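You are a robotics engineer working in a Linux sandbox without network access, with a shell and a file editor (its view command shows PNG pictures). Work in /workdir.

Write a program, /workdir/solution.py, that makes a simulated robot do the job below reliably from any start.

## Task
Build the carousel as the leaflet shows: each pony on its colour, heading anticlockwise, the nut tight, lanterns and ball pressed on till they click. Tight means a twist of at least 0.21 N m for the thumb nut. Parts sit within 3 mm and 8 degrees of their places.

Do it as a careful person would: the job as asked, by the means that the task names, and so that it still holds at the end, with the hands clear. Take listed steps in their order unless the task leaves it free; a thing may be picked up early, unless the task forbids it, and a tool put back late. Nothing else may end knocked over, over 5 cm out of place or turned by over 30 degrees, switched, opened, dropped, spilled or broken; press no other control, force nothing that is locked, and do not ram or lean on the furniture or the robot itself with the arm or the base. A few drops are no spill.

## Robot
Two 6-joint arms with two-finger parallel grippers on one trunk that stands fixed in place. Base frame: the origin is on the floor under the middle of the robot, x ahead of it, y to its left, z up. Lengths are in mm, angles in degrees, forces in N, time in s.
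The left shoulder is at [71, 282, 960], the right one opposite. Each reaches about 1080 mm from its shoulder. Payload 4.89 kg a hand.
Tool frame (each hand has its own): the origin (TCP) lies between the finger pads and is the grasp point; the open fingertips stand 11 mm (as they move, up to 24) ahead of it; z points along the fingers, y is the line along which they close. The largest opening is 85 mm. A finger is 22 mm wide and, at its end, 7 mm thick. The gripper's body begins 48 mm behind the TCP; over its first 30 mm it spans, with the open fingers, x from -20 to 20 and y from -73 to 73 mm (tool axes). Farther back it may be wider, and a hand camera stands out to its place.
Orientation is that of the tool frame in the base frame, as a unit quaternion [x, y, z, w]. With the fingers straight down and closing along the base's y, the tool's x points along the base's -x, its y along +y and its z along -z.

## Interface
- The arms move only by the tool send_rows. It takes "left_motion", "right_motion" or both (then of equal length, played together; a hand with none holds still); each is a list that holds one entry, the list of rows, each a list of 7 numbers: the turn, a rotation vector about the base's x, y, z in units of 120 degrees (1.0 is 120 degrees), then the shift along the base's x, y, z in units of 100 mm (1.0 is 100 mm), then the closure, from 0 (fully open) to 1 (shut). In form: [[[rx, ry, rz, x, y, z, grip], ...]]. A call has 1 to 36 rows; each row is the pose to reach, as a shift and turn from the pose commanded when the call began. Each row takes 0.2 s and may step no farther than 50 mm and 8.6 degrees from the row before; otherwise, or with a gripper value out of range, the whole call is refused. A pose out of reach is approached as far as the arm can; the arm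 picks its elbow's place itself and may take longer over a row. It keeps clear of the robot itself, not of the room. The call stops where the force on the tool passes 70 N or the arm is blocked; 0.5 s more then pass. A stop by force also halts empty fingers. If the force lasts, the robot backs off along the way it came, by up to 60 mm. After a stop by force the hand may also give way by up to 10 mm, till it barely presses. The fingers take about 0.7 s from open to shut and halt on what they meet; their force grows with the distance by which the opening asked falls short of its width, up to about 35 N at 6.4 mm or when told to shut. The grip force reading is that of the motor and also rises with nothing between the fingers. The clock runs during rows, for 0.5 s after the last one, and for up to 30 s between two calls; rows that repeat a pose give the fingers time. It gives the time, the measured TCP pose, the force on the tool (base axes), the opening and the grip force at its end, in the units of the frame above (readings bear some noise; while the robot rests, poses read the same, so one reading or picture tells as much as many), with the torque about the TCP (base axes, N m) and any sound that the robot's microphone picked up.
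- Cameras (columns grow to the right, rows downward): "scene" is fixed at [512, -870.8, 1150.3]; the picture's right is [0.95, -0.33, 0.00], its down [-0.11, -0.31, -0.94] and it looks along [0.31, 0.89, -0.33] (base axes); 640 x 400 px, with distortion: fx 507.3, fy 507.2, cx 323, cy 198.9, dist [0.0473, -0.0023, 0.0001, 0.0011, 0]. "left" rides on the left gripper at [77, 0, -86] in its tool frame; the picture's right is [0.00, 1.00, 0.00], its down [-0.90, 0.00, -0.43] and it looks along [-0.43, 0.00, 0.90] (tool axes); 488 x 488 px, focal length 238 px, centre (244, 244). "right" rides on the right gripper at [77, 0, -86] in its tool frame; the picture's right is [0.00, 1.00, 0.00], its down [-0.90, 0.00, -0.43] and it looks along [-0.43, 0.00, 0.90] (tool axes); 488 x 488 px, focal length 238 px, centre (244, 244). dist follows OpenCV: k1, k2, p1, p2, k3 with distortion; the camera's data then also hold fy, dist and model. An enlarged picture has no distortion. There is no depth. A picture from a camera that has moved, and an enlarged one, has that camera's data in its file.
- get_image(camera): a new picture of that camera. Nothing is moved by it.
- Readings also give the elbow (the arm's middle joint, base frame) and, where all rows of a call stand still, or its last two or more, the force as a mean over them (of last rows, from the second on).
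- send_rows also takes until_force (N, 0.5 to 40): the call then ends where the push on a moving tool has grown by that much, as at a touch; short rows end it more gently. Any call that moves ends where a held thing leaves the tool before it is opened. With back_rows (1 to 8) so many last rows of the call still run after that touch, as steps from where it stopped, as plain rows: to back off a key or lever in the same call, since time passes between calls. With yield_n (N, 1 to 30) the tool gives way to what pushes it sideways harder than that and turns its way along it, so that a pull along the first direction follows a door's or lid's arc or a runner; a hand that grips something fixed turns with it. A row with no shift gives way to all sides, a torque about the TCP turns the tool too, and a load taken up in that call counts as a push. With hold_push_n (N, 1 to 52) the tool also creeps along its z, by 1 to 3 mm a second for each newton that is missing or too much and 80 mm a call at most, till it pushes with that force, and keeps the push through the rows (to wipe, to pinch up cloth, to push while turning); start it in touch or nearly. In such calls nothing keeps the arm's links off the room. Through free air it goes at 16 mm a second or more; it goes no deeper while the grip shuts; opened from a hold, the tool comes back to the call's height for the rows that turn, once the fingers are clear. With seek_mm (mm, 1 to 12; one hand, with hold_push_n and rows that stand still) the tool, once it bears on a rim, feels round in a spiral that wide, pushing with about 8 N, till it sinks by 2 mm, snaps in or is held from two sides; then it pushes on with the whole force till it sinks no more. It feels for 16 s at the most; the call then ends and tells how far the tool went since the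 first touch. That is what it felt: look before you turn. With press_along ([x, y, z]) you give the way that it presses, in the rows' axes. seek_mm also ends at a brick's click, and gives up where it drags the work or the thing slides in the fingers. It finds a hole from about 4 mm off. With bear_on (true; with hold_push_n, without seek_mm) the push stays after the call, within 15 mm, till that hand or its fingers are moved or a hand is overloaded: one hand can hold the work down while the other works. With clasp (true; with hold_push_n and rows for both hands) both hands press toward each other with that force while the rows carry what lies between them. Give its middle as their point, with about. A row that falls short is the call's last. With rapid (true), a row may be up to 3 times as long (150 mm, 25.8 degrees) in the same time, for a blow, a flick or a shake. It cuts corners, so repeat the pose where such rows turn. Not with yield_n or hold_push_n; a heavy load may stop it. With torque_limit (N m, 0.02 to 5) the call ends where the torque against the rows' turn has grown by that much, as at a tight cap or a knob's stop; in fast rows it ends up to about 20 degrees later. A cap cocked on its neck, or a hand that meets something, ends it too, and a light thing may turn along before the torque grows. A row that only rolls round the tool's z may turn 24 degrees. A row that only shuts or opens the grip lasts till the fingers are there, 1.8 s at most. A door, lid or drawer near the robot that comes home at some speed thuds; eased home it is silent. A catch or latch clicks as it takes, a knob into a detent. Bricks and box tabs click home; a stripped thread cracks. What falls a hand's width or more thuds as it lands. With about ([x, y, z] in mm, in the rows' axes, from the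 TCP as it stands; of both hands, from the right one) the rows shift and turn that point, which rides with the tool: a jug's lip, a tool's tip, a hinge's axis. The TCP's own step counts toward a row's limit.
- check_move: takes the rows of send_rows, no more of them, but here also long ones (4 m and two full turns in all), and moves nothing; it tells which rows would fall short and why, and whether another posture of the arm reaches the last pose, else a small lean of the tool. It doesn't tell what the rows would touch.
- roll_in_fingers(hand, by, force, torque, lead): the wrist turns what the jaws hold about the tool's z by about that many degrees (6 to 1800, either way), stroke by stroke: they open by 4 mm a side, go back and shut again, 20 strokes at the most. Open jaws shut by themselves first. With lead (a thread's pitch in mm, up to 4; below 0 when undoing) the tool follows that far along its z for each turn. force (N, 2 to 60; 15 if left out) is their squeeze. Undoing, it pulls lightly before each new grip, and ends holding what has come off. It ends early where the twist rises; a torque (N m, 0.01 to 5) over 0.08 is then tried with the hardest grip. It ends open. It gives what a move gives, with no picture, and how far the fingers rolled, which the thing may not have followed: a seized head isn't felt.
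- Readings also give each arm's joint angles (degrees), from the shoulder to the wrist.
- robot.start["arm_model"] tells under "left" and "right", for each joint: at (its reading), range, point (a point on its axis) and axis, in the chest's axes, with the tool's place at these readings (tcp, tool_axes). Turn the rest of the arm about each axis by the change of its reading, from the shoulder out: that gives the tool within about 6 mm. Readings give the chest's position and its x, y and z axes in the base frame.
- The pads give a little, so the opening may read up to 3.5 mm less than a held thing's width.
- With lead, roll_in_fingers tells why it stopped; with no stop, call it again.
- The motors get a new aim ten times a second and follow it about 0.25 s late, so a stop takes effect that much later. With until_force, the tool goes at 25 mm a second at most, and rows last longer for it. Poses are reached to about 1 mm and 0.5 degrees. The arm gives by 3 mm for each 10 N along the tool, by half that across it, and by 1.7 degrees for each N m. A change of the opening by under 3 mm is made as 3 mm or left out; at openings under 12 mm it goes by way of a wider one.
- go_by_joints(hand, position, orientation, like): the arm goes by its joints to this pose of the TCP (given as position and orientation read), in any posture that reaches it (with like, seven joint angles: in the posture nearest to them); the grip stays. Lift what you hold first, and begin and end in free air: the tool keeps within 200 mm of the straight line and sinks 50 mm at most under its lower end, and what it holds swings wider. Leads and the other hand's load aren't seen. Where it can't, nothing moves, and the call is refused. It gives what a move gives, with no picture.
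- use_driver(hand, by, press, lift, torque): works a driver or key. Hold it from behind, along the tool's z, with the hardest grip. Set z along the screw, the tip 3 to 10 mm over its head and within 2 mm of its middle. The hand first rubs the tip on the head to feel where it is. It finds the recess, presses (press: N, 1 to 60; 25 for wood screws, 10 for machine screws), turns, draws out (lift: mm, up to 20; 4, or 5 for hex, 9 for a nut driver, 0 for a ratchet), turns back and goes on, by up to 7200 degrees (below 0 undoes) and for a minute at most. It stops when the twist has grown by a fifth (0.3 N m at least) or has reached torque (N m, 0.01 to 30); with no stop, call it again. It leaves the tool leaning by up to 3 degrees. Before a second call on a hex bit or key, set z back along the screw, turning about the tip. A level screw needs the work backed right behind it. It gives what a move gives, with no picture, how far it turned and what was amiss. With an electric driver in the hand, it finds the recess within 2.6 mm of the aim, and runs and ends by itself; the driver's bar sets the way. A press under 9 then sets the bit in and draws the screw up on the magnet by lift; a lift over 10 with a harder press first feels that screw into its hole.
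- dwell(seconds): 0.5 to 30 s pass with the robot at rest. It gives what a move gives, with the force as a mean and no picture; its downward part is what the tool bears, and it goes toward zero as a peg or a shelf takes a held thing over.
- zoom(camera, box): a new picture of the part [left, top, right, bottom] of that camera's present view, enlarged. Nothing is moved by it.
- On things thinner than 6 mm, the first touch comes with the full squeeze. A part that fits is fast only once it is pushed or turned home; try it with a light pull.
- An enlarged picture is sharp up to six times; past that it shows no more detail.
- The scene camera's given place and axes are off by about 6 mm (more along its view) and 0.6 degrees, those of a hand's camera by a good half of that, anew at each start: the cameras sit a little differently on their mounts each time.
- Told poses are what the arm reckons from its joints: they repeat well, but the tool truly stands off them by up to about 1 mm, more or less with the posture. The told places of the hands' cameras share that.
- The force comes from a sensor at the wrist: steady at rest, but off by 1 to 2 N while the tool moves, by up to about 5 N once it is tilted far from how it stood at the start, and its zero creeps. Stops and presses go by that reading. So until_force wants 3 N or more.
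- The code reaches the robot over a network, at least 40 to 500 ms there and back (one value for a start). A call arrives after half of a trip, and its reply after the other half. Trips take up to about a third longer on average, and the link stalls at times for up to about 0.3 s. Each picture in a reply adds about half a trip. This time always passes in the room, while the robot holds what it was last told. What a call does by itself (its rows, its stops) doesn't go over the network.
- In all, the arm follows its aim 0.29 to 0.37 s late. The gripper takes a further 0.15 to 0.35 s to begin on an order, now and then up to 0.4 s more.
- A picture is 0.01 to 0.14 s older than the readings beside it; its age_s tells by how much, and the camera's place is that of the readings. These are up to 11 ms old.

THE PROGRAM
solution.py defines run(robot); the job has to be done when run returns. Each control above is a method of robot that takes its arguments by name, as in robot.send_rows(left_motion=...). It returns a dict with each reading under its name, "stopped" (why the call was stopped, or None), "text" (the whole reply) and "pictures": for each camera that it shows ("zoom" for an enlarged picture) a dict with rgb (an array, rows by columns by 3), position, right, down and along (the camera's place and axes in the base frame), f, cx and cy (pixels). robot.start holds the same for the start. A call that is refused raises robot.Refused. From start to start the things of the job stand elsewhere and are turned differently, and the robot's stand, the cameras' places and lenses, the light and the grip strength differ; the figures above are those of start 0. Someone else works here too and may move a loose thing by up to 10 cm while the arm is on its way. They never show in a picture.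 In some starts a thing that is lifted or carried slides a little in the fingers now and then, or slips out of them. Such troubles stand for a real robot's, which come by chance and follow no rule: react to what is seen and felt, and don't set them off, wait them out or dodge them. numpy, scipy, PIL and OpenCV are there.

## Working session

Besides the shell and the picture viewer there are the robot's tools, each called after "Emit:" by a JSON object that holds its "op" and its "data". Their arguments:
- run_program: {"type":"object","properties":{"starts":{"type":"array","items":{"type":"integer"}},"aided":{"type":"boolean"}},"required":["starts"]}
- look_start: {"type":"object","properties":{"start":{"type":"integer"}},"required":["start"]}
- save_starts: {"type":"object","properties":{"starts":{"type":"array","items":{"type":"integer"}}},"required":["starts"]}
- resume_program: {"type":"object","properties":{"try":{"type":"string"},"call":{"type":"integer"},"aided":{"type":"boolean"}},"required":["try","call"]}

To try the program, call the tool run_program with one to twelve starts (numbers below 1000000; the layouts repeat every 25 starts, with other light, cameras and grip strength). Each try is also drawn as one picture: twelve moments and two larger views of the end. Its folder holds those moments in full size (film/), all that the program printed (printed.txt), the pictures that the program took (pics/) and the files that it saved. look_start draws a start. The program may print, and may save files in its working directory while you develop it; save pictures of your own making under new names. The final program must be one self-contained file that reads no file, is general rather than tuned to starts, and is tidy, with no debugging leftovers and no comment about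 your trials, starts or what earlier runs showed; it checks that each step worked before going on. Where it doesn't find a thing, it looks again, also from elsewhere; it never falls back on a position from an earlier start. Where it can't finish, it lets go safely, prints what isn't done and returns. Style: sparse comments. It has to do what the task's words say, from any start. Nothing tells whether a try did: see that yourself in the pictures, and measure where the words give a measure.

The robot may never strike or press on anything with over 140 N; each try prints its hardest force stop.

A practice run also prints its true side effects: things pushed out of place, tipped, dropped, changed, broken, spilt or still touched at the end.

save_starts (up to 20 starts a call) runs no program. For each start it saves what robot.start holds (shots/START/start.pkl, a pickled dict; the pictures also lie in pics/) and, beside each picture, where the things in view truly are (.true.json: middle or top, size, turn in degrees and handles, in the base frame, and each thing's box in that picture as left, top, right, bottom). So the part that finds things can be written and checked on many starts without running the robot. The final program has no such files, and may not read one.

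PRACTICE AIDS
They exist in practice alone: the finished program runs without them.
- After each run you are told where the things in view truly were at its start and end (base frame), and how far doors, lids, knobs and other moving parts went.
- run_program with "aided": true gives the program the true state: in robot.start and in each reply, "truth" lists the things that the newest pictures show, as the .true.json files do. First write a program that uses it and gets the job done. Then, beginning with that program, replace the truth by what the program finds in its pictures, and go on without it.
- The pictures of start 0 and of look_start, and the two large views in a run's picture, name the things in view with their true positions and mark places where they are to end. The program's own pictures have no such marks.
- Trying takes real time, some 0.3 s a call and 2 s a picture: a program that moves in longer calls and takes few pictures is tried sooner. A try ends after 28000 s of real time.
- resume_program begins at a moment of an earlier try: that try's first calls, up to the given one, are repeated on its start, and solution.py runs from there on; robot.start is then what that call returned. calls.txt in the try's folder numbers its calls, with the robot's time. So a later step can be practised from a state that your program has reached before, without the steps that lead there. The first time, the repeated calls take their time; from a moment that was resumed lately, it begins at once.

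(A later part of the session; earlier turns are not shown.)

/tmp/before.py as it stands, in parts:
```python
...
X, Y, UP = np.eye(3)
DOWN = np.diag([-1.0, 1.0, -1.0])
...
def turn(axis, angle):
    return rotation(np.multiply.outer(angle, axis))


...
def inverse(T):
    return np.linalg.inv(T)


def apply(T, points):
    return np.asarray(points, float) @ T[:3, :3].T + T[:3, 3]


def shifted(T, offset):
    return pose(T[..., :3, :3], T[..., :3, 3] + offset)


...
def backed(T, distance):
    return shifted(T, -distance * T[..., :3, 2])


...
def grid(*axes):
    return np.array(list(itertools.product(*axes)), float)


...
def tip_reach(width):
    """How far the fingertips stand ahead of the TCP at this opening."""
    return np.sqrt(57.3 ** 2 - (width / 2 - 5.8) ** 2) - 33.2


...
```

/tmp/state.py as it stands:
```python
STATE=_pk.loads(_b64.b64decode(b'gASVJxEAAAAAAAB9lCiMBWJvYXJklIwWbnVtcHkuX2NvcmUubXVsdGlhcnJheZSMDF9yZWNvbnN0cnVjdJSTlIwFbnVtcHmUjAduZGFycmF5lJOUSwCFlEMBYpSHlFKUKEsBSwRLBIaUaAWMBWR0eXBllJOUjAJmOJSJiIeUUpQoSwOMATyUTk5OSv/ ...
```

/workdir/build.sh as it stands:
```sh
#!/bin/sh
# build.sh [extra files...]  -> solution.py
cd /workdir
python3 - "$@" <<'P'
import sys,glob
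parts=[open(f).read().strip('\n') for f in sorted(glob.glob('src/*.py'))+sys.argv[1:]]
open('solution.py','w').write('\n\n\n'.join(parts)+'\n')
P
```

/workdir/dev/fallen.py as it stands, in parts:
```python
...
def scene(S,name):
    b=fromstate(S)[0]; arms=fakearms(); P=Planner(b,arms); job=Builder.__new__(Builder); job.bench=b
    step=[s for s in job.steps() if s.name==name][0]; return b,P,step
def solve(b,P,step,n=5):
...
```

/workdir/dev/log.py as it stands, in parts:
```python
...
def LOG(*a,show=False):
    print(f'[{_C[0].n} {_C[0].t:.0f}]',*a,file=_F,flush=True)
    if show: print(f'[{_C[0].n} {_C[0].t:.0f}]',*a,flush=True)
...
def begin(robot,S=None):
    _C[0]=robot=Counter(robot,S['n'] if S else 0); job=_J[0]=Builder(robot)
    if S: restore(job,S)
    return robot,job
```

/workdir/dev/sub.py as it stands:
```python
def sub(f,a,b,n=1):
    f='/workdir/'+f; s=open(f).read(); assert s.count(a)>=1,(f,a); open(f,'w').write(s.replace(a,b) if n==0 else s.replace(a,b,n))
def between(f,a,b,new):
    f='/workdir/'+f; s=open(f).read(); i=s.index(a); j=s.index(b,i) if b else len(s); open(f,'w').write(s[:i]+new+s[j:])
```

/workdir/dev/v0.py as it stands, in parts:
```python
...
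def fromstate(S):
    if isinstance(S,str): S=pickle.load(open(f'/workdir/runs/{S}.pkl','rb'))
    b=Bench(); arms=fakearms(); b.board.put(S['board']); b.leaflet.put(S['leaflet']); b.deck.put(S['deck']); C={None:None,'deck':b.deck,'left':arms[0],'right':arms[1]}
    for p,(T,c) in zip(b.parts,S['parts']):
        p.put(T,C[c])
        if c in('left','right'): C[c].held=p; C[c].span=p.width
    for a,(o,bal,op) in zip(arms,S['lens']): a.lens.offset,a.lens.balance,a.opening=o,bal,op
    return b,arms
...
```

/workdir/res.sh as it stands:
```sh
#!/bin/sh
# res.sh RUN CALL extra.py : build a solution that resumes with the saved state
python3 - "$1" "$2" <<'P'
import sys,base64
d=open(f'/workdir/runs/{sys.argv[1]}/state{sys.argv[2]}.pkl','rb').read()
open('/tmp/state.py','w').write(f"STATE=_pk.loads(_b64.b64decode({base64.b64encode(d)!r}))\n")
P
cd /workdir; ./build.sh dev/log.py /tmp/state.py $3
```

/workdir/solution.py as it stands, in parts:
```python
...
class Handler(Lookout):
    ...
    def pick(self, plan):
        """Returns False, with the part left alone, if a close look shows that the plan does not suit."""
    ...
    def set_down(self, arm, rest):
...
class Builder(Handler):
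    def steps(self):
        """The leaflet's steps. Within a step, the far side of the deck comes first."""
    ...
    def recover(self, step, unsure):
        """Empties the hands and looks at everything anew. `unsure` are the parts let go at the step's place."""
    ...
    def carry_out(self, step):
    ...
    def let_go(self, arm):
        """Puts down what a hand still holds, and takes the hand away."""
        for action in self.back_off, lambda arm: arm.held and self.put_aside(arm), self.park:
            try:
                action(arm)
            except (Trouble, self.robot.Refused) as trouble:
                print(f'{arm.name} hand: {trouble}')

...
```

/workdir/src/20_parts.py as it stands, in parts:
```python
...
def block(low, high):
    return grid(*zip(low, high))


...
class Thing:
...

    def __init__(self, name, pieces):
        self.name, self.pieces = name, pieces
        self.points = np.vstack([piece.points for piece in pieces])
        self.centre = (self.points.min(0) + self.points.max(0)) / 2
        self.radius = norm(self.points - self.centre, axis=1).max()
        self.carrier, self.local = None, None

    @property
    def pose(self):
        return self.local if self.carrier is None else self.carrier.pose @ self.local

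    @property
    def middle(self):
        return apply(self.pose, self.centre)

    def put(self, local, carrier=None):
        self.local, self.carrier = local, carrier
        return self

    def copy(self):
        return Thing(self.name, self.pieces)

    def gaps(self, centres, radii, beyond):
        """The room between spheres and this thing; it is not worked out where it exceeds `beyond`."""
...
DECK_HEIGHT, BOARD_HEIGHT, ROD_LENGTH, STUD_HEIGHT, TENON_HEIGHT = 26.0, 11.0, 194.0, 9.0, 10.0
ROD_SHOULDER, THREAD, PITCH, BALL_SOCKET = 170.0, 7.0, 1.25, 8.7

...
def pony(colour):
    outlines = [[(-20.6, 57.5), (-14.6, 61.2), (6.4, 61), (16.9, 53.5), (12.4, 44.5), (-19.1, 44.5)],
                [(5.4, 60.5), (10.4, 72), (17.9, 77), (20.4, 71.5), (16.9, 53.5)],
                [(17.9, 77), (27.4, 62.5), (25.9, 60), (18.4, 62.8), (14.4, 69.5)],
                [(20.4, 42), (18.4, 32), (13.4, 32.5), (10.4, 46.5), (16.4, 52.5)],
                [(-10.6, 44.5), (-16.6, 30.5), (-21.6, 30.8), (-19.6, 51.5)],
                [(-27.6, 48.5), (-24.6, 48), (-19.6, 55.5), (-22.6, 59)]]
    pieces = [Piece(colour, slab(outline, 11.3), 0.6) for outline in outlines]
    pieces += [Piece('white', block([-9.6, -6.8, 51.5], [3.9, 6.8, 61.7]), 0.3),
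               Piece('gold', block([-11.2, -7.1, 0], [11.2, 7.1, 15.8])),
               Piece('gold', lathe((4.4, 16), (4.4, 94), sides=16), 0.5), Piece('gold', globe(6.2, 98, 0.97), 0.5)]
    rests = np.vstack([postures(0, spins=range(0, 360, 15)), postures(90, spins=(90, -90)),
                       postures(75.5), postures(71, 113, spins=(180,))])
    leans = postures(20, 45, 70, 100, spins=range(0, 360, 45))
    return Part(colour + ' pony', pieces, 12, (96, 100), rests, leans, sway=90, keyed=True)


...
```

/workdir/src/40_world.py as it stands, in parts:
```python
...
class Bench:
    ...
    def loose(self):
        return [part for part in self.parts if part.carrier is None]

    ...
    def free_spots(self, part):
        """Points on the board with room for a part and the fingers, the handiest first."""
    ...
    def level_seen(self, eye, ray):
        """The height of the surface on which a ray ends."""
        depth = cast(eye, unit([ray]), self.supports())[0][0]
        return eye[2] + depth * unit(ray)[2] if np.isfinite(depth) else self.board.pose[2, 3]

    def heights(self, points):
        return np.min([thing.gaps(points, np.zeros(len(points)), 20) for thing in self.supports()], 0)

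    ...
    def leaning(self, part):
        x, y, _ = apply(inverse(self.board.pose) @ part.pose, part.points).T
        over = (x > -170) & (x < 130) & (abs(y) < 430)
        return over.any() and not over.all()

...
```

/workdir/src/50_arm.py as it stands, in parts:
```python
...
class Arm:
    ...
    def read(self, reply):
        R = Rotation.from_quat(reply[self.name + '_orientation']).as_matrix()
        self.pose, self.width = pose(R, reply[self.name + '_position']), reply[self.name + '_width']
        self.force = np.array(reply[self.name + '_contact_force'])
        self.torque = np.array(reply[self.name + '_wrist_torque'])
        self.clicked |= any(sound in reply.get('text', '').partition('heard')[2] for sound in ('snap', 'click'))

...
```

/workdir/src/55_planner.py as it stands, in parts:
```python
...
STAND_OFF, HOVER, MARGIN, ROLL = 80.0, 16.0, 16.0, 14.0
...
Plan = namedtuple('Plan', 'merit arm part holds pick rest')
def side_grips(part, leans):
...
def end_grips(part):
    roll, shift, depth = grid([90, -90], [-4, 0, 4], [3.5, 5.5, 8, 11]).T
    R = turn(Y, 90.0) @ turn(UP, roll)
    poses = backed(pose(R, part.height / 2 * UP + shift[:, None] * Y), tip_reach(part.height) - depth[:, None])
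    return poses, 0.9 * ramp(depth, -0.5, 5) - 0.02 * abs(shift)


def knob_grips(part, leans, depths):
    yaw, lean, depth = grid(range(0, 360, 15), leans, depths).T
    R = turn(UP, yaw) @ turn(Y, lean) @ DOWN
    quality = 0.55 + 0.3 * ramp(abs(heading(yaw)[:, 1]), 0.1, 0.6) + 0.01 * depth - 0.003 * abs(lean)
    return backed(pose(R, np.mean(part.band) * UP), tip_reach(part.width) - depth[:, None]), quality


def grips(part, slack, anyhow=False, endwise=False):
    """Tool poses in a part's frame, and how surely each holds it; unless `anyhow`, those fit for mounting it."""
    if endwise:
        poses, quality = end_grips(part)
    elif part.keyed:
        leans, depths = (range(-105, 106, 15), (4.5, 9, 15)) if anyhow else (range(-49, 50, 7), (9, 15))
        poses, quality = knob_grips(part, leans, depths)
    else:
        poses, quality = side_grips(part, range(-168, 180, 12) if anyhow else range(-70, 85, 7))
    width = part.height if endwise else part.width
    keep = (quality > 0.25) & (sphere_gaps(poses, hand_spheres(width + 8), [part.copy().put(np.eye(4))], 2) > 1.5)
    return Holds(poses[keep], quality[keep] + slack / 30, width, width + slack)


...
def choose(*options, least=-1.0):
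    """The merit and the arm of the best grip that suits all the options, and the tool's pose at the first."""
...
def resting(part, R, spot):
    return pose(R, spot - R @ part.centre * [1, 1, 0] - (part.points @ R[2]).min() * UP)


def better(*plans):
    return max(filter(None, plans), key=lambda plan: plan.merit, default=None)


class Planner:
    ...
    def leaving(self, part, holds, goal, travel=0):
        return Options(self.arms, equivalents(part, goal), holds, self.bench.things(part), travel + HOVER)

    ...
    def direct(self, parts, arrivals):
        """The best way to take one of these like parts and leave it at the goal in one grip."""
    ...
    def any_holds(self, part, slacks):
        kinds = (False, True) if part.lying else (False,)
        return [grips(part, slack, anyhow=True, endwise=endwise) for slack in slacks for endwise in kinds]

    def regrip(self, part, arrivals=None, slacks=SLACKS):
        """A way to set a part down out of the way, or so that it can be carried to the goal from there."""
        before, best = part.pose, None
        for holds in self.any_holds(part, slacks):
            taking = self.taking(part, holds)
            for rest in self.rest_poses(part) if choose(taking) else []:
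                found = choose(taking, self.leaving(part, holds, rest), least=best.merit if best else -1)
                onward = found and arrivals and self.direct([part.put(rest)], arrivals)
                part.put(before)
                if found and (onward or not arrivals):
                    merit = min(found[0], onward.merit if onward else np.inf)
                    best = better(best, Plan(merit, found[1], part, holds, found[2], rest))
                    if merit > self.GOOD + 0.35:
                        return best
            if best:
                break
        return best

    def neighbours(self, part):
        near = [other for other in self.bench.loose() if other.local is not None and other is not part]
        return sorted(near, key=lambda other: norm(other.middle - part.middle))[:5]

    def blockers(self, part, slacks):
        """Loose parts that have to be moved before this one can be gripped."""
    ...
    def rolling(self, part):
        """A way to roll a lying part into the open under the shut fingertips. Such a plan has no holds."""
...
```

```bash
cd /workdir && python3 - <<'P'
exec(open('dev/sub.py').read())
f='src/55_planner.py'
between(f,'    def regrip(self, part, arrivals=None','    def neighbours(self, part):','''    def turned_poses(self, part):
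        """Poses in which a fallen part lies as it does now, but in the open and facing some other way."""
        bench, things, poses = self.bench, self.bench.things(part, self.bench.ground), []
        for spot, yaw in itertools.product(bench.free_spots(part), [45.0, -45, 90, -90, 135, -135, 180, 0]):
            laid = part.copy().put(resting(part, turn(UP, yaw) @ part.pose[:3, :3], spot))
            if not bench.leaning(laid) and clearance(laid, things) > 8:
                poses.append(laid.pose)
        return poses

    def regrip(self, part, onward=None, slacks=SLACKS, rests=None):
        """A way to set a part down out of the way, or so that `onward` finds a plan for it from there."""
        before, best = part.pose, None
        for holds in self.any_holds(part, slacks):
            taking = self.taking(part, holds)
            for rest in (rests or self.rest_poses)(part) if choose(taking) else []:
                found = choose(taking, self.leaving(part, holds, rest), least=best.merit if best else -1)
                then = found and onward and onward(part.put(rest))
                part.put(before)
                if found and (then or not onward):
                    merit = min(found[0], then.merit if then else np.inf)
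                    best = better(best, Plan(merit, found[1], part, holds, found[2], rest))
                    if merit > self.GOOD + 0.35:
                        return best
            if best:
                break
        return best

''')
P
grep -n "def between" -A6 dev/sub.py; sed -n '/def gains_room/,/def rolling/p;/def next_move/,$p' src/55_planner.py | head -50; grep -c "def neighbours" src/55_planner.py
```

```text
3:def between(f,a,b,new):
4-    f='/workdir/'+f; s=open(f).read(); i=s.index(a); j=s.index(b,i) if b else len(s); open(f,'w').write(s[:i]+new+s[j:])
    def gains_room(self, part, way):
        """Whether a part can roll this way on level ground, to where nothing fixed keeps the fingers off it."""
        bench, before = self.bench, part.pose
        points = apply(before, part.points) + ROLL * way
        gap = min(thing.gaps(points, np.zeros(len(points)), 5).min() for thing in bench.things(part, bench.ground))
        if gap < 1 or abs(bench.level_seen(part.middle + 40 * way, -UP) - points[:, 2].min()) > 4:
            return False
        part.put(shifted(before, ROLL * way))
        found = any(choose(self.taking(part, holds, bench.loose())) for holds in self.any_holds(part, self.SLACKS))
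        part.put(before)
        return found

    def rolling(self, part):
    def next_move(self, parts, goal, travel):
        """What to pick up next so that one of these like parts gets to the goal."""
        name, parts = parts[0].name, [part for part in parts if part.local is not None]
        if not parts:
            raise Trouble(f'the {name} was not found')
        arrivals = [self.leaving(parts[0], grips(parts[0], slack), goal, travel) for slack in self.SLACKS]
        best = self.direct(parts, arrivals)
        for slacks in self.SLACKS, (5,):
            for part in parts:
                if not best or best.merit < self.GOOD:
                    best = better(best, self.regrip(part, arrivals, slacks))
            for part in parts:
                for other in self.blockers(part, slacks) if not best else []:
                    best = best or self.regrip(other)
            if best:
                return best
        best = better(*(self.rolling(part) for part in parts if part.lying))
        for other in self.neighbours(parts[0]):
            if not best and norm(other.middle - parts[0].middle) < other.radius + 90:
                best = self.regrip(other)
        if not best:
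            raise Trouble(f'the {name} cannot be reached')
        return best
1
```

```bash
cd /workdir && python3 - <<'P'
exec(open('dev/sub.py').read())
f='src/55_planner.py'
sub(f,'''def better(*plans):''','''def clearance(part, things):
    points = apply(part.pose, part.points)
    return min(thing.gaps(points, np.zeros(len(points)), 10).min() for thing in things)


def better(*plans):''')
between(f,'''        points = apply(before, part.points) + ROLL * way
''','''        part.put(before)
        return found
''','''        bottom = apply(before, part.points)[:, 2].min()
        if abs(bench.level_seen(part.middle + 40 * way, -UP) - bottom) > 4:
            return False
        part.put(shifted(before, ROLL * way))
        found = (clearance(part, bench.things(part, bench.ground)) >= 1 and
                 any(choose(self.taking(part, holds, bench.loose())) for holds in self.any_holds(part, self.SLACKS)))
''')
between(f,'''        best = self.direct(parts, arrivals)
''','''        for other in self.neighbours(parts[0]):''','''
        def mounting(part):
            return self.direct([part], arrivals)

        def righting(part):
            return self.regrip(part, mounting)

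        best = self.direct(parts, arrivals)
        for slacks in self.SLACKS, (5,):
            for part in parts:
                if not best or best.merit < self.GOOD:
                    best = better(best, self.regrip(part, mounting, slacks))
            for part in parts:
                if not best and part.keyed:
                    best = self.regrip(part, righting, slacks, self.turned_poses)
                for other in self.blockers(part, slacks) if not best else []:
                    best = best or self.regrip(other)
            if best:
                return best
        best = better(*(self.rolling(part) for part in parts if part.lying))
''')
P
(OMP_NUM_THREADS=1 timeout 570 python3 dev/fallen.py 030_start150/state409 "purple pony" "[(754,-206),(740,130),(800,200),(900,170),(650,100)]" "[90]" > /tmp/o1 2>&1 &
OMP_NUM_THREADS=1 timeout 570 python3 dev/fallen.py 030_start149/state324 "orange pony" "[(740,150),(700,-170),(690,300),(850,-180)]" "[-90]" > /tmp/o2 2>&1; wait); cat /tmp/o1 /tmp/o2; grep STATE runs/030_start149/log.txt | sed -n 10,14p
```

```text
(754, -206) 90 0:[pu r2.7]l3.4 45:[pu r2.7]l3.4 90:[pu r2.7]l3.4 135:[pu r2.6]l3.4 180:[pu r2.4 lie][pu r2.7]l3.4 225:[pu r2.6]l3.4 270:[co r2.4][pu r2.3 lie][pu l2.3]r3.3 315:[pu r2.7]l3.4 24s
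(740, 130) 90 0:[pu l2.5]r3.3 45:[pu l2.5]r3.3 90:FAIL 135:[pu l2.4]r3.3 180:[pu l2.4]r3.4 225:[pu l2.5]r3.3 270:[pu l2.5]r3.3 315:[pu l2.5]r3.3 10s
(800, 200) 90 0:[pu l2.5]r3.3 45:[pu l2.5]r3.3 90:[pu l2.5]r3.3 135:[pu l2.5]r3.3 180:[pu l2.4 lie][pu l2.5]r3.3 225:[pu l2.5]r3.3 270:[pu l2.5]r3.3 315:[pu l2.5]r3.3 17s
(900, 170) 90 0:[pi l3.3]FAIL 45:[pi l3.3]FAIL 90:[pi l3.3][pu l2.6]l3.4 135:[pu l2.5]r3.3 180:[pu l2.4 lie][pu l2.5]r3.3 225:[pu l2.5]r3.3 270:[pu l2.3]r3.3 315:[pi l3.3]FAIL 20s
(650, 100) 90 0:[pu l2.5]r3.3 45:[pu l2.7]r3.4 90:[pu l3.1]r3.4 135:[pu r3.1]r3.4 180:r3.0 225:[pu r3.2]r3.4 270:[pu l3.1]r3.4 315:[pu l2.8]r3.4 11s
Traceback (most recent call last):
  File "/workdir/dev/fallen.py", line 16, in <module>
    b,P,step=scene(sys.argv[1],sys.argv[2]); part=step.parts[0]; z=b.board.pose[2,3]
             ~~~~~^^^^^^^^^^^^^^^^^^^^^^^^^
  File "/workdir/dev/fallen.py", line 3, in scene
    b=fromstate(S)[0]; arms=fakearms(); P=Planner(b,arms); job=Builder.__new__(Builder); job.bench=b
      ~~~~~~~~~^^^
  File "<string>", line 112, in fromstate
FileNotFoundError: [Errno 2] No such file or directory: '/workdir/runs/030_start149/state324.pkl'
[286 608] STATE lantern 5
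[320 680] STATE lantern 6
[358 757] STATE green pony
[376 789] STATE yellow pony
[401 831] STATE orange pony
```

```bash
cd /workdir && python3 - <<'P'
exec(open('dev/sub.py').read())
f='src/55_planner.py'
between(f,'def grips(part, slack','    keep = (quality > 0.25)','''def foot_grips():
    yaw, side, lean, depth = grid([90, -90], [1, -1], range(45, 136, 15), [-3, 0, 4]).T
    R = turn(UP, yaw) @ turn(Y, side * lean) @ DOWN
    return backed(pose(R, 8 * UP), tip_reach(PONY_FOOT) - depth[:, None]), 0.7 + 0.03 * depth


def grips(part, slack, anyhow=False, endwise=False):
    """Tool poses in a part's frame, and how surely each holds it; unless `anyhow`, those fit for mounting it.

    `endwise` is for a part that lies: it is taken by both its ends, or a pony by its foot.
    """
    if endwise:
        (poses, quality), width = (foot_grips(), PONY_FOOT) if part.keyed else (end_grips(part), part.height)
    elif part.keyed:
        leans, depths = (range(-105, 106, 15), (4.5, 9, 15)) if anyhow else (range(-49, 50, 7), (9, 15))
        (poses, quality), width = knob_grips(part, leans, depths), part.width
    else:
        (poses, quality), width = side_grips(part, range(-168, 180, 12) if anyhow else range(-70, 85, 7)), part.width
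''')
sub(f,"kinds = (False, True) if part.lying else (False,)","kinds = (False, True) if part.lying or part.fallen else (False,)")
sub(f,"if not best and part.keyed:","if not best and part.fallen:")
p='src/20_parts.py'
sub(p,"ROD_SHOULDER, THREAD, PITCH, BALL_SOCKET = 170.0, 7.0, 1.25, 8.7","ROD_SHOULDER, THREAD, PITCH, BALL_SOCKET, PONY_FOOT = 170.0, 7.0, 1.25, 8.7, 22.4")
sub(p,"block([-11.2, -7.1, 0], [11.2, 7.1, 15.8])","block([-PONY_FOOT / 2, -7.1, 0], [PONY_FOOT / 2, 7.1, 15.8])")
sub(p,'''    @property
    def rise(self):''','''    @property
    def fallen(self):
        return self.keyed and self.pose[2, 2] < 0.8

    @property
    def rise(self):''')
P
(OMP_NUM_THREADS=1 timeout 570 python3 dev/fallen.py 030_start150/state409 "purple pony" "[(754,-206),(740,130),(800,200),(900,170),(930,-170),(660,-100)]" "[90]" > /tmp/o1 2>&1 &
OMP_NUM_THREADS=1 timeout 570 python3 dev/fallen.py 030_start149/state376 "orange pony" "[(740,150),(690,-170),(690,300),(850,-180),(770,420),(870,150)]" "[-90]" > /tmp/o2 2>&1; wait); cat /tmp/o1 /tmp/o2
```

```text
(754, -206) 90 0:[pu r2.7]l3.4 45:[pu r2.7]l3.4 90:[pu r2.7]l3.4 135:[pu r2.6]l3.4 180:[pu r2.3]r3.4 225:[pu r2.6]l3.4 270:[pu r2.3]r3.3 315:[pu r2.7]l3.4 17s
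(740, 130) 90 0:[pu l2.5]r3.3 45:[pu l2.5]r3.3 90:[pu l2.2]r3.3 135:[pu l2.4]r3.3 180:[pu l2.4]r3.4 225:[pu l2.5]r3.3 270:[pu l2.5]r3.3 315:[pu l2.5]r3.3 12s
(800, 200) 90 0:[pu l2.5]r3.3 45:[pu l2.5]r3.3 90:[pu l2.5]r3.3 135:[pu l2.5]r3.3 180:[pu r2.3]r3.4 225:[pu l2.5]r3.3 270:[pu l2.5]r3.3 315:[pu l2.5]r3.3 16s
(900, 170) 90 0:[pu l2.5 lie][pu l2.5]r3.3 45:[pu l2.5 lie][pu l2.5]r3.3 90:[pu l2.7 lie][pu r2.7]l3.4 135:[pu l2.5]r3.3 180:[pu l2.4 lie][pu l2.5]r3.3 225:[pu l2.5]r3.3 270:[pu l2.3]r3.3 315:[pu l2.7 lie][pu r2.7]l3.4 27s
(930, -170) 90 0:[pu r2.5 lie][pu l2.5]r3.3 45:[pu r2.5 lie][pu l2.5]r3.3 90:[pu r2.7 lie][pu r2.7]l3.4 135:[pu r2.6]l3.4 180:[pu r2.3]r3.4 225:[pu r2.6]l3.4 270:[pu r2.5]l3.4 315:[pu r2.7 lie][pu r2.7]l3.4 21s
(660, -100) 90 0:[pu l2.5]r3.3 45:[pu l2.5]r3.3 90:[pu r3.0]r3.4 135:[pu l3.1]r3.4 180:l3.1 225:[pu r3.2]r3.4 270:[pu r3.0]r3.4 315:[pu l2.5]r3.3 8s
(740, 150) -90 0:[or l2.4 lie][or r2.4]l3.4 45:[or l2.3]l3.4 90:[or l2.3]l3.4 135:[or r2.2]l3.4 180:[or r2.3]l3.4 225:[or r2.0]l3.4 270:[or r2.3]l3.4 315:[or r2.2]l3.4 31s
(690, -170) -90 0:[or r2.4]l3.4 45:[or r2.4]l3.4 90:[or r2.4]l3.4 135:[or r2.3]l3.4 180:[or r2.3]l3.3 225:[or r2.3]l3.4 270:[or r2.3]l3.4 315:[or r2.4]l3.4 22s
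(690, 300) -90 0:[or l2.4 lie][or r2.4]l3.4 45:[or l2.4 lie][or r2.4]l3.4 90:[or l2.3]l3.4 135:[or l2.3]l3.4 180:[or r2.4]l3.4 225:[or r2.3]l3.3 270:[or r2.3]l3.4 315:[or l2.3]l3.4 39s
(850, -180) -90 0:[or r2.4]l3.4 45:[or r2.4]l3.4 90:[or r2.3 lie][or r2.3]l3.4 135:[or r2.3]l3.4 180:[or r2.3]l3.3 225:[or r2.3]l3.4 270:[or r2.3]l3.4 315:[or r2.4]l3.4 20s
(770, 420) -90 0:[or l2.7]l3.4 45:[or l2.9]l3.4 90:l2.8 135:[or l2.9]l3.4 180:[or l2.5]l3.4 225:[or l2.5]l3.4 270:[or l2.7]l3.4 315:[or l2.6]l3.4 14s
(870, 150) -90 0:[or l2.2 lie][or r2.3]l3.4 45:[or l2.4 lie][or r2.4]l3.4 90:[or l2.3 lie][or r2.3]l3.4 135:[or l2.3]l3.4 180:[or l2.0]l3.4 225:[or l2.3 lie][or r2.3]l3.4 270:[or l2.4 lie][or r2.4]l3.4 315:[or l2.2 lie][or r2.3]l3.4 53s
```

```bash
cd /workdir && cat > dev/e7.py <<'P'
def run(robot):
    robot,job=begin(robot,STATE); b=job.bench; P=job.planner; orig=P.any_holds
    foot=lambda part,slacks:[grips(part,s,True,True) for s in slacks] if part.fallen else orig(part,slacks)
    def do(f):
        for _ in range(3):
            plan=f()
            if not plan: return False
            if job.pick(plan): job.set_down(plan.arm,plan.rest); return True
    def lie(part):
        c=[part.copy().put(resting(part,turn(UP,float(y))@turn(Y,90.)@turn(UP,90.*(-1)**k),s)) for y in (0,45,-45,90) for s in b.free_spots(part)]
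        return [p.pose for p in c if not b.leaning(p) and clearance(p,b.things(part,b.ground))>8]
    for k,step in enumerate([s for s in job.steps() if 'pony' in s.name][:5]):
        part=step.parts[0]
        try:
            if not do(lambda:P.regrip(part,rests=lie)):
                do(lambda:P.regrip(part)); do(lambda:P.regrip(part,rests=lie))
            job.recover(step,[]); LOG('TEST',k,part.name,part.local is not None and (part.middle,part.pose[:3,2]),show=True)
            if k!=3: P.any_holds=foot
            if k in (1,2,3): LOG('relaid',do(lambda:P.regrip(part,rests=P.turned_poses)),show=True); P.any_holds=orig
        except Trouble as e: LOG('TROUBLE',e,show=True); job.recover(step,[])
        LOG('done',job.carry_out(step),show=True); P.any_holds=orig
    for arm in job.arms: job.let_go(arm)
P
./res.sh 030_start150 334 dev/e7.py && python3 -c "import ast;ast.parse(open('solution.py').read())"; sed -n 332,337p runs/030_start150/calls.txt
```

```text
332 755.4 s send_rows
333 757.7 s send_rows
334 757.8 s zoom
335 760.8 s send_rows
336 765.0 s send_rows
337 769.3 s send_rows
```

Emit:
{"op": "resume_program", "data": {"try": "030_start150", "call": 334}}

```text
start 150: the program ran to its end; ended at 1483 s after 442 calls; force stops 0; side effects: none; picture: runs/032_start150/film.png
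truly, at the start (base frame, mm): carousel deck middle [860.0, -10.0, 861.0], turned -90.0 degrees; pink pony middle [880.0, 280.0, 803.0], turned -90.0 degrees; blue pony middle [945.0, 375.0, 803.0], turned -90.0 degrees; yellow pony middle [880.0, 185.0, 803.0], turned -90.0 degrees; green pony middle [945.0, 185.0, 803.0], turned -90.0 degrees; orange pony middle [880.0, 375.0, 803.0], turned -90.0 degrees; purple pony middle [945.0, 280.0, 803.0], turned -90.0 degrees; teal column drum middle [980.0, -151.0, 765.0], turned 165.0 degrees; white column drum middle [666.0, 50.0, 754.0], turned 53.0 degrees; purple column drum middle [804.0, -171.0, 765.0], turned -178.0 degrees; orange column drum middle [740.0, -152.0, 765.0], turned 26.0 degrees; striped canopy middle [942.0, -350.0, 774.0], turned -4.0 degrees; canopy collar middle [746.0, -275.0, 756.0], turned -123.0 degrees; toy lantern middle [764.0, 446.0, 748.0], turned -141.0 degrees; toy lantern middle [914.0, 266.0, 759.0], turned 177.0 degrees; toy lantern middle [796.0, 144.0, 759.0], turned -169.0 degrees
truly, at the end (base frame, mm): carousel deck middle [860.0, -11.0, 861.0], turned -90.0 degrees; pink pony middle [880.0, 280.0, 803.0], turned -90.0 degrees; blue pony middle [827.0, -68.0, 829.0], turned -30.0 degrees; yellow pony middle [893.0, -68.0, 829.0], turned 30.0 degrees; green pony middle [926.0, -11.0, 829.0], turned 90.0 degrees; orange pony middle [893.0, 46.0, 829.0], turned 150.0 degrees; purple pony middle [827.0, 46.0, 829.0], turned -149.0 degrees; teal column drum middle [859.0, -11.0, 791.0], turned 165.0 degrees; white column drum middle [859.0, -11.0, 819.0], turned 55.0 degrees; purple column drum middle [860.0, -11.0, 847.0], turned -165.0 degrees; orange column drum middle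 [860.0, -11.0, 875.0], turned 30.0 degrees; striped canopy middle [942.0, -350.0, 774.0], turned -4.0 degrees; canopy collar middle [746.0, -275.0, 756.0], turned -123.0 degrees; toy lantern middle [939.0, -56.0, 794.0], turned -117.0 degrees; toy lantern middle [860.0, -102.0, 794.0], turned 177.0 degrees; toy lantern middle [939.0, 35.0, 794.0], turned 94.0 degrees
[389 831] TEST 0 green pony (array([ 720.2, -152.7,  803.9]), array([-0.,  0.,  1.]))
[408 883] done True
[463 955] TEST 1 orange pony (array([ 719.8, -151.4,  803.6]), array([0., 0., 1.]))
[478 999] relaid True
[513 1067] done True
[566 1132] TEST 2 yellow pony (array([ 718.4, -152.5,  802.8]), array([-0.,  0.,  1.]))
[581 1173] relaid True
[598 1203] done True
[653 1276] TEST 3 purple pony (array([ 718.4, -152.3,  802.5]), array([-0.,  0.,  1.]))
[668 1314] relaid True
[701 1362] done True
[757 1439] TEST 4 blue pony (array([ 719.9, -152.4,  803.8]), array([-0.,  0.,  1.]))
[775 1478] done True
```

```bash
cd /workdir && python3 - <<'P'
exec(open('dev/sub.py').read())
sub('dev/e7.py',"turn(UP,float(y))@turn(Y,90.)@turn(UP,90.*(-1)**k),s)) for y in (0,45,-45,90) for s in b.free_spots(part)]","turn(UP,float(y))@turn(Y,32.)@turn(UP,90.*(-1)**k),s)) for y in ((0,45),(90,45),(-90,-45),(135,90),(-135,-90))[k] for s in [apply(b.board.pose,[-95,-140,0]),apply(b.board.pose,[-95,150,0]),apply(b.board.pose,[-50,-190,0])]]")
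P
./res.sh 030_start150 334 dev/e7.py
cat > /tmp/t.py <<'P'
__name__='x'
exec(open('/workdir/dev/fallen.py').read())
b,P,step=scene('030_start150/state334','green pony'); part=step.parts[0]
for k in range(5):
    def lie(part):
        c=[part.copy().put(resting(part,turn(UP,float(y))@turn(Y,32.)@turn(UP,90.*(-1)**k),s)) for y in ((0,45),(90,45),(-90,-45),(135,90),(-135,-90))[k] for s in [apply(b.board.pose,[-95,-140,0]),apply(b.board.pose,[-95,150,0]),apply(b.board.pose,[-50,-190,0])]]
        return [p.pose for p in c if not b.leaning(p) and clearance(p,b.things(part,b.ground))>8]
    r=P.regrip(part,rests=lie); print(k,len(lie(part)),r and (r.merit,r.rest[:3,3].round(),r.rest[:3,2].round(1)))
P
OMP_NUM_THREADS=1 python3 /tmp/t.py
```

```text
0 6 (np.float64(3.3465618384166342), array([746., 119., 755.]), array([0.4, 0.4, 0.8]))
1 6 (np.float64(3.376823176268211), array([ 765., -179.,  755.]), array([0. , 0.5, 0.8]))
2 6 (np.float64(2.8667715381940355), array([ 765., -124.,  755.]), array([ 0. , -0.5,  0.8]))
3 6 (np.float64(3.3566117776119153), array([ 785., -171.,  755.]), array([-0.4,  0.4,  0.8]))
4 6 (np.float64(3.3920259506717256), array([ 785., -132.,  755.]), array([-0.4, -0.4,  0.8]))
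```

Emit:
{"op": "resume_program", "data": {"try": "030_start150", "call": 334}}

```text
start 150: the program ran to its end; ended at 1846 s after 616 calls; force stops 0; side effects: none; picture: runs/033_start150/film.png
truly, at the start (base frame, mm): carousel deck middle [860.0, -10.0, 861.0], turned -90.0 degrees; pink pony middle [880.0, 280.0, 803.0], turned -90.0 degrees; blue pony middle [945.0, 375.0, 803.0], turned -90.0 degrees; yellow pony middle [880.0, 185.0, 803.0], turned -90.0 degrees; green pony middle [945.0, 185.0, 803.0], turned -90.0 degrees; orange pony middle [880.0, 375.0, 803.0], turned -90.0 degrees; purple pony middle [945.0, 280.0, 803.0], turned -90.0 degrees; teal column drum middle [980.0, -151.0, 765.0], turned 165.0 degrees; white column drum middle [666.0, 50.0, 754.0], turned 53.0 degrees; purple column drum middle [804.0, -171.0, 765.0], turned -178.0 degrees; orange column drum middle [740.0, -152.0, 765.0], turned 26.0 degrees; striped canopy middle [942.0, -350.0, 774.0], turned -4.0 degrees; canopy collar middle [746.0, -275.0, 756.0], turned -123.0 degrees; toy lantern middle [764.0, 446.0, 748.0], turned -141.0 degrees; toy lantern middle [914.0, 266.0, 759.0], turned 177.0 degrees; toy lantern middle [796.0, 144.0, 759.0], turned -169.0 degrees
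truly, at the end (base frame, mm): carousel deck middle [860.0, -11.0, 861.0], turned -90.0 degrees; pink pony middle [880.0, 280.0, 803.0], turned -90.0 degrees; blue pony middle [827.0, -68.0, 829.0], turned -30.0 degrees; yellow pony middle [893.0, -68.0, 829.0], turned 30.0 degrees; green pony middle [926.0, -11.0, 829.0], turned 90.0 degrees; orange pony middle [893.0, 46.0, 829.0], turned 150.0 degrees; purple pony middle [827.0, 46.0, 829.0], turned -150.0 degrees; teal column drum middle [859.0, -11.0, 791.0], turned 165.0 degrees; white column drum middle [859.0, -11.0, 819.0], turned 55.0 degrees; purple column drum middle [860.0, -11.0, 847.0], turned -165.0 degrees; orange column drum middle [860.0, -11.0, 875.0], turned 30.0 degrees; striped canopy middle [942.0, -350.0, 774.0], turned -4.0 degrees; canopy collar middle [746.0, -275.0, 756.0], turned -123.0 degrees; toy lantern middle [939.0, -56.0, 794.0], turned -117.0 degrees; toy lantern middle [860.0, -102.0, 794.0], turned 177.0 degrees; toy lantern middle [860.0, 80.0, 794.0], turned -169.0 degrees
[390 835] TEST 0 green pony (array([781. , 155.1, 758.1]), array([ 0.7,  0.7, -0. ]))
[432 938] done True
[487 1010] TEST 1 orange pony (array([ 763. , -133.4,  756.7]), array([-0.,  1., -0.]))
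[503 1061] relaid True
[544 1146] done True
[600 1225] TEST 2 yellow pony (array([ 771.1, -174.4,  758.3]), array([ 0.1, -1. ,  0. ]))
[616 1278] relaid True
[658 1362] done True
[713 1436] TEST 3 purple pony (array([ 742.6, -136.9,  757.4]), array([-0.8,  0.7, -0. ]))
[728 1478] relaid True
purple pony: the purple pony does not go on
[860 1689] done True
[915 1763] TEST 4 blue pony (array([ 744.8, -165.2,  759. ]), array([-0.8, -0.6, -0. ]))
[949 1841] done True
```

```bash
cd /workdir; grep "PICK\|TEST\|INSERT" runs/033_start150/log.txt | cut -c1-115; awk '/^\[7[3-9][0-9] /' runs/033_start150/log.txt | grep "look_in_hand\|until_force': 3" | cut -c1-125 | tail -18
```

```text
[344 779] PICK green pony left merit 3.35 open 26/12 STAGE ok True lean -15 tcp [  1.1  -2.8 106.3]
[390 835] TEST 0 green pony (array([781. , 155.1, 758.1]), array([ 0.7,  0.7, -0. ]))
[400 874] PICK green pony left merit 2.29 open 36/22 STAGE ok True lean -45 tcp [-0.1 18.9 25.4]
[417 914] PICK green pony right merit 2.98 open 26/12  ok True lean -42 tcp [-10.    3.5 109.6]
[429 933]  INSERT green pony h -1.0 click False
[442 958] PICK orange pony left merit 3.42 open 26/12 STAGE ok True lean 0 tcp [  0.4  -0.6 107. ]
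[487 1010] TEST 1 orange pony (array([ 763. , -133.4,  756.7]), array([-0.,  1., -0.]))
[496 1044] PICK orange pony right merit 3.01 open 36/22 STAGE ok True lean 90 tcp [  0.5 -27.7   8. ]
[513 1086] PICK orange pony right merit 2.52 open 26/12 STAGE ok True lean -90 tcp [ -0.2 -19.4  98.3]
[534 1128] PICK orange pony left merit 3.35 open 26/12  ok True lean -21 tcp [  1.6  -2.4 105.8]
[541 1142]  INSERT orange pony h 0.5 click False
[554 1168] PICK yellow pony right merit 3.05 open 26/12 STAGE ok True lean 30 tcp [  3.2  -3.9 106. ]
[600 1225] TEST 2 yellow pony (array([ 771.1, -174.4,  758.3]), array([ 0.1, -1. ,  0. ]))
[609 1261] PICK yellow pony right merit 3.01 open 36/22 STAGE ok True lean 92 tcp [ 0.1 27.   7. ]
[627 1305] PICK yellow pony left merit 2.59 open 26/12 STAGE ok True lean -75 tcp [  0.4  18.9 103.5]
[644 1342] PICK yellow pony right merit 3.37 open 26/12  ok True lean -14 tcp [ -1.2  -1.3 107.1]
[655 1358]  INSERT yellow pony h -0.7 click False
[668 1384] PICK purple pony left merit 3.36 open 26/12 STAGE ok True lean 14 tcp [  0.6  -2.3 106.6]
[713 1436] TEST 3 purple pony (array([ 742.6, -136.9,  757.4]), array([-0.8,  0.7, -0. ]))
[722 1466] PICK purple pony right merit 2.21 open 26/12 STAGE ok True lean 91 tcp [  0.7 -20.1  97.9]
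[737 1499] PICK purple pony right merit 2.27 open 36/22 STAGE ok True lean 45 tcp [  0.3 -19.2  26.8]
[753 1530] PICK purple pony right merit 3.35 open 26/12  ok True lean 13 tcp [  1.8  -0.9 107.2]
[850 1669] PICK purple pony right merit 3.36 open 26/12  ok True lean -14 tcp [  1.9  -1.6 107.1]
[857 1684]  INSERT purple pony h -0.4 click False
[870 1710] PICK blue pony left merit 3.39 open 26/12 STAGE ok True lean -15 tcp [ -2.   -2.9 106.2]
[915 1763] TEST 4 blue pony (array([ 744.8, -165.2,  759. ]), array([-0.8, -0.6, -0. ]))
[924 1795] PICK blue pony right merit 2.33 open 36/22 STAGE ok True lean 45 tcp [-0.8 19.5 26.5]
[940 1826] PICK blue pony right merit 3.45 open 26/12  ok True lean 0 tcp [  0.2   0.8 107.8]
[946 1837]  INSERT blue pony h -0.3 click False
[737 1499]  fit look_in_hand purple pony 0.57 [ 0.1 -0.1 -0.1] [ 0.5 -0.2  0. ]
[740 1505]  fit look_in_hand purple pony 0.58 [ 0.4 -0.1  0.1] [-0.2  0.1  0.2]
[742 1509]   r play 14 {'until_force': 3} at [ 733.6 -164.5  778.1] err [0.1 0.  7.3] f [-0.3 -1.2 -1. ] w 22.8 stopped in ro
[753 1530]  fit look_in_hand purple pony 0.69 [-0.6 -0.1 -0.2] [0.3 0.5 0.1]
[756 1538]  fit look_in_hand purple pony 0.46 [-3.1  0.1  0.4] [ 0.3  2.7 -1. ]
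[759 1541]  fit look_in_hand purple pony 0.52 [ 0.5  0.1 -0.2] [ 0.2 -0.6 -0.4]
[763 1546]   r play 17 {'until_force': 3} at [823.8  46.8 895.3] err [-0.2  0.6 15.3] f [0.7 0.7 1.4] w 11.5 stopped in row 6
[765 1547]  fit look_in_hand purple pony 0.52 [-0.5 -0.7  0.3] [-0.2  0.6  0.2]
[768 1551]   r play 17 {'until_force': 3} at [823.1  46.1 895.5] err [-0.  -0.4 15.9] f [0.4 0.7 1.3] w 11.5 stopped in row 5
[770 1552]  fit look_in_hand purple pony 0.57 [0.1 0.4 0. ] [ 0.1 -0.1 -0.1]
[773 1556]   r play 16 {'until_force': 3} at [825.6  46.3 895.4] err [ 0.4 -0.  15.8] f [-0.1  0.4  1.2] w 11.5 stopped in ro
[775 1558]  fit look_in_hand purple pony 0.56 [ 0.5  0.3 -0.2] [ 0.2 -0.5 -0.3]
[778 1561]   r play 17 {'until_force': 3} at [823.6  48.4 895.3] err [-0.2 -0.1 15.4] f [0.2 0.4 1.1] w 11.5 stopped in row 5
[780 1562]  fit look_in_hand purple pony 0.55 [-0.2 -0.2  0. ] [-0.2  0.3  0.2]
[783 1566]   r play 16 {'until_force': 3} at [821.2  46.4 895.4] err [-0.4  0.1 15.5] f [0.2 0.4 1.4] w 11.5 stopped in row 5
[785 1568]  fit look_in_hand purple pony 0.55 [-0.  -0.2  0.2] [ 0.1  0.2 -0.1]
[788 1571]   r play 17 {'until_force': 3} at [823.5  44.5 895.4] err [ 0.1  0.1 15.7] f [0.4 0.9 0.9] w 11.5 stopped in row 6
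[790 1573]  fit look_in_hand purple pony 0.51 [-0.5  0.2  0.3] [-0.1  0.2 -0. ]
```

```bash
cd /workdir && ./build.sh && awk 'length>120{print NR": "length}' solution.py; (OMP_NUM_THREADS=1 timeout 560 python3 dev/plan_eval.py 030_start148/state67 030_start154/state67 025_start123/state67 > /tmp/o1 2>&1 & OMP_NUM_THREADS=1 timeout 560 python3 dev/plan_eval.py 030_start143/state67 028_start131/state67 028_start134/state67 > /tmp/o2 2>&1; wait); cat /tmp/o1 /tmp/o2 | sed -E 's/:[lr][0-9.]+b-?[0-9]+n?//g' | cut -c1-420; grep -c "LOG\|pickle\|STATE" solution.py; cp solution.py dev/solution_034.py
```

```text
030_start148/state67 deck [859.  40.]:  te wh pu or la la[la 2.5 30/16] la[la 2.1 30/16](26s) la[la 2.4 30/16] la[la 1.8 ROLL [-3.94 13.43] z [ 0.  0. -1.]] la[bl 3.4 26/12][la 1.7 ROLL [-0.45 13.99] z [ 0.17  0.01 -0.98]][la 2.3 30/16](21s) gr[gr 3.0 26/12] ye or bl pu pi ca co nu ba 108s
030_start154/state67 deck [859. -10.]:  te wh pu or la la la la[la 2.4 30/16] la[la 2.5 30/16] la[bl 3.3 26/12][or 3.4 26/12]:FAIL(the lantern cannot be reached)(16s) gr[gr 3.0 26/12] or ye pu bl pi ca co nu ba[ba 2.2 36/22](18s) 95s
025_start123/state67 deck [859.  39.]:  te wh pu or la la[la 2.1 30/16](24s) la[la 2.4 30/16] la[la 2.3 30/16] la[la 1.7 ROLL [-3.77 13.48] z [ 0.  0. -1.]] la[bl 3.4 26/12][la 1.7 ROLL [-0.5  13.99] z [ 0.17  0.01 -0.98]][la 2.3 30/16](20s) gr[gr 3.0 26/12] or ye pu bl pi ca co nu ba 107s
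030_start143/state67 deck [815. -56.]:  te wh pu or la la la la[la 2.5 30/16] la[la 2.5 30/16] la[la 2.3 30/16] gr[gr 3.3 26/12] or ye pu bl pi ca co nu ba 88s
028_start131/state67 deck [810. -59.]:  te wh pu or la la la la[la 2.4 30/16](19s) la[la 2.4 30/16] la[la 2.5 30/16] gr[gr 3.3 26/12] or ye pu bl pi ca co nu ba 94s
Traceback (most recent call last):
  File "/workdir/dev/plan_eval.py", line 18, in <module>
    plan_all(loadworld(int(a)) if str(a).isdigit() else fromstate(a)[0],a)
                                                        ~~~~~~~~~^^^
  File "<string>", line 112, in fromstate
FileNotFoundError: [Errno 2] No such file or directory: '/workdir/runs/028_start134/state67.pkl'
0
```

```bash
cd /workdir && grep "PICK lantern\|STATE lantern\|sighting lantern" runs/030_start154/log.txt | cut -c1-130 | tail -12; cat > /tmp/t.py <<'P'
exec(open('/workdir/dev/v0.py').read())
for st in 'state67',sys.argv[1]:
    b=fromstate('030_start154/'+st)[0]
    for L in b.lanterns:
        if L.carrier is None: print(st,L.middle.round(1),L.pose[:3,2].round(2),apply(inverse(b.board.pose),L.middle).round())
P
S=$(grep "STATE lantern 5" runs/030_start154/log.txt | sed 's/\[\([0-9]*\) .*/\1/'); OMP_NUM_THREADS=1 python3 /tmp/t.py state$S;  OMP_NUM_THREADS=1 python3 dev/plan_eval.py 030_start154/state$S | cut -c1-200
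```

```text
[278 639] PICK lantern left merit 2.02 open 30/16  ok True lean -27 tcp [-15.1  -0.2  35.4]
[288 665] STATE lantern 4
[291 679]  sighting lantern 0.75 (array([821.8, 342.3, 758.7]), array([ 0.8, -0.6,  0. ]))
[297 689] PICK lantern left merit 2.49 open 30/16 STAGE ok True lean 96 tcp [-21.8   0.4  13.6]
[307 719]  sighting lantern 0.00 False
[313 729] PICK lantern right merit 2.49 open 30/16  ok True lean 14 tcp [-11.   0.  35.]
[322 748] STATE lantern 5
[327 767]  sighting lantern 0.78 (array([752.5, 274.5, 758.9]), array([0.6, 0.8, 0. ]))
[327 767] PICK lantern left merit 2.45 open 30/16 STAGE ok False lean 83 tcp [-21.3  -0.3  21.4]
[330 779]  sighting lantern 0.78 (array([753.4, 274.9, 758.8]), array([ 0.6,  0.8, -0. ]))
[336 789] PICK lantern left merit 2.05 open 30/16  ok True lean -62 tcp [-21.7  -0.6  26.3]
[345 812] STATE lantern 6
state67 [997.1 434.2 745.8] [-0.56  0.83 -0.03] [138. 446.  -5.]
state67 [751.9 275.2 757.9] [ 0.57  0.82 -0.02] [-107.  287.    7.]
state67 [822.2 342.1 756.8] [ 0.82 -0.58 -0.  ] [-37. 354.   6.]
state67 [816.5 149.7 758.4] [-0.11 -0.99 -0.  ] [-43. 161.   7.]
state67 [755.9 222.5 757.5] [ 0.32 -0.95 -0.02] [-103.  234.    6.]
state67 [743.1 383.3 758.6] [-0.79  0.62  0.  ] [-116.  395.    7.]
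state322 [753.7 275.9 757.5] [0.56 0.83 0.  ] [-105.  288.    6.]
030_start154/state322 deck [859. -10.]:  la[la 2.5 30/16]:r2.5b14 gr[gr 3.0 26/12]:r3.0b-35 ye:l2.9b-35 or:l3.4b-21 bl:l3.4b-14 pu:l3.4b-7 pi:l3.4b0 ca:r3.3b-14 co:l2.2b-28 nu:l2.9b-21 ba[ba 2.2 36/22
```

```bash
cd /workdir && cat > /tmp/t.py <<'P'
__name__='x'
exec(open('/workdir/dev/fallen.py').read())
import glob
for f in sorted(glob.glob('runs/030_*/state67.pkl')):
    b=fromstate(f[5:-4])[0]
    print(f[9:17],round(b.board.pose[2,3],1),np.array([b.heights(apply(p.pose,p.points)).min() for p in b.lanterns+[b.collar,b.nut,b.ball]]).round(1))
b,P,step=scene('030_start154/state67','lantern 6'); L=b.lanterns
far=max(L,key=lambda p:p.middle[0]); T=far.pose
for p in L:
    if p is not far: p.put(None)
for d in [0,0,0],[0,0,1],[0,0,2],[2,0,2],[-2,0,2],[0,2,2],[0,-2,2]:
    far.put(shifted(T,np.array(d,float))); print(d,solve(b,P,step))
P
OMP_NUM_THREADS=1 timeout 560 python3 /tmp/t.py; grep "sighting lantern.*99[0-9]\.\|sighting lantern.*100[0-9]\." -A8 runs/030_start154/log.txt | grep "sighting\|PICK" | cut -c1-130
```

```text
start136 751.4 [-0.9 -0.3 -0.1 -0.5 -0.2 -0.3  0.4  0.6  0.3]
start137 750.8 [-0.5 -0.6 -0.6 -0.2 -0.7 -0.3 -1.3 -0.7 -1. ]
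start139 750.7 [-0.2  0.2 -0.1  0.  -0.4 -0.2 -0.8 -1.2 -0.8]
start140 751.1 [-1.9 -2.3 -2.4 -1.6 -2.7 -1.5 -0.7 -0.9 -0.2]
start142 751.5 [-0.9  0.4 -0.1  0.7  0.3 -0.2 -0.8 -0.3 -0.4]
start143 751.2 [-1.6 -1.1  0.2 -1.4 -0.6 -0.5 -0.7 -0.6 -1.5]
start145 751.3 [ 0.4 -0.   0.4  0.6 -0.2  0.5 -1.3 -0.8 -0.2]
start148 751.1 [ 0.5  0.6 -0.1  0.6 -0.4  0.4 -1.1 -2.3  0.4]
start149 750.8 [-0.2 -0.2  0.1  0.3  0.1 -0.1 -0.1  0.  -0.1]
start150 751.1 [-0.2 -0.3  0.4  0.7 -1.6  1.2 -1.5 -0.7 -0.3]
start154 751.2 [-2.5 -1.3 -2.4 -0.8 -1.7 -0.7 -1.3 -0.9 -0.8]
start169 750.7 [-0.1  0.1  0.2 -0.6 -0.5 -0.3 -0.6 -0.6 -0.2]
[0, 0, 0] [bl l3.4][or l3.1]FAIL
[0, 0, 1] [la l2.2 lie]l2.3
[0, 0, 2] l1.9
[2, 0, 2] l1.9
[-2, 0, 2] l1.9
[0, 2, 2] l2.2
[0, -2, 2] [la l2.2 lie]l2.3
[272 629]  sighting lantern 0.75 (array([996.9, 435.9, 747.8]), array([-0.6,  0.8,  0. ]))
[278 639] PICK lantern left merit 2.02 open 30/16  ok True lean -27 tcp [-15.1  -0.2  35.4]
```

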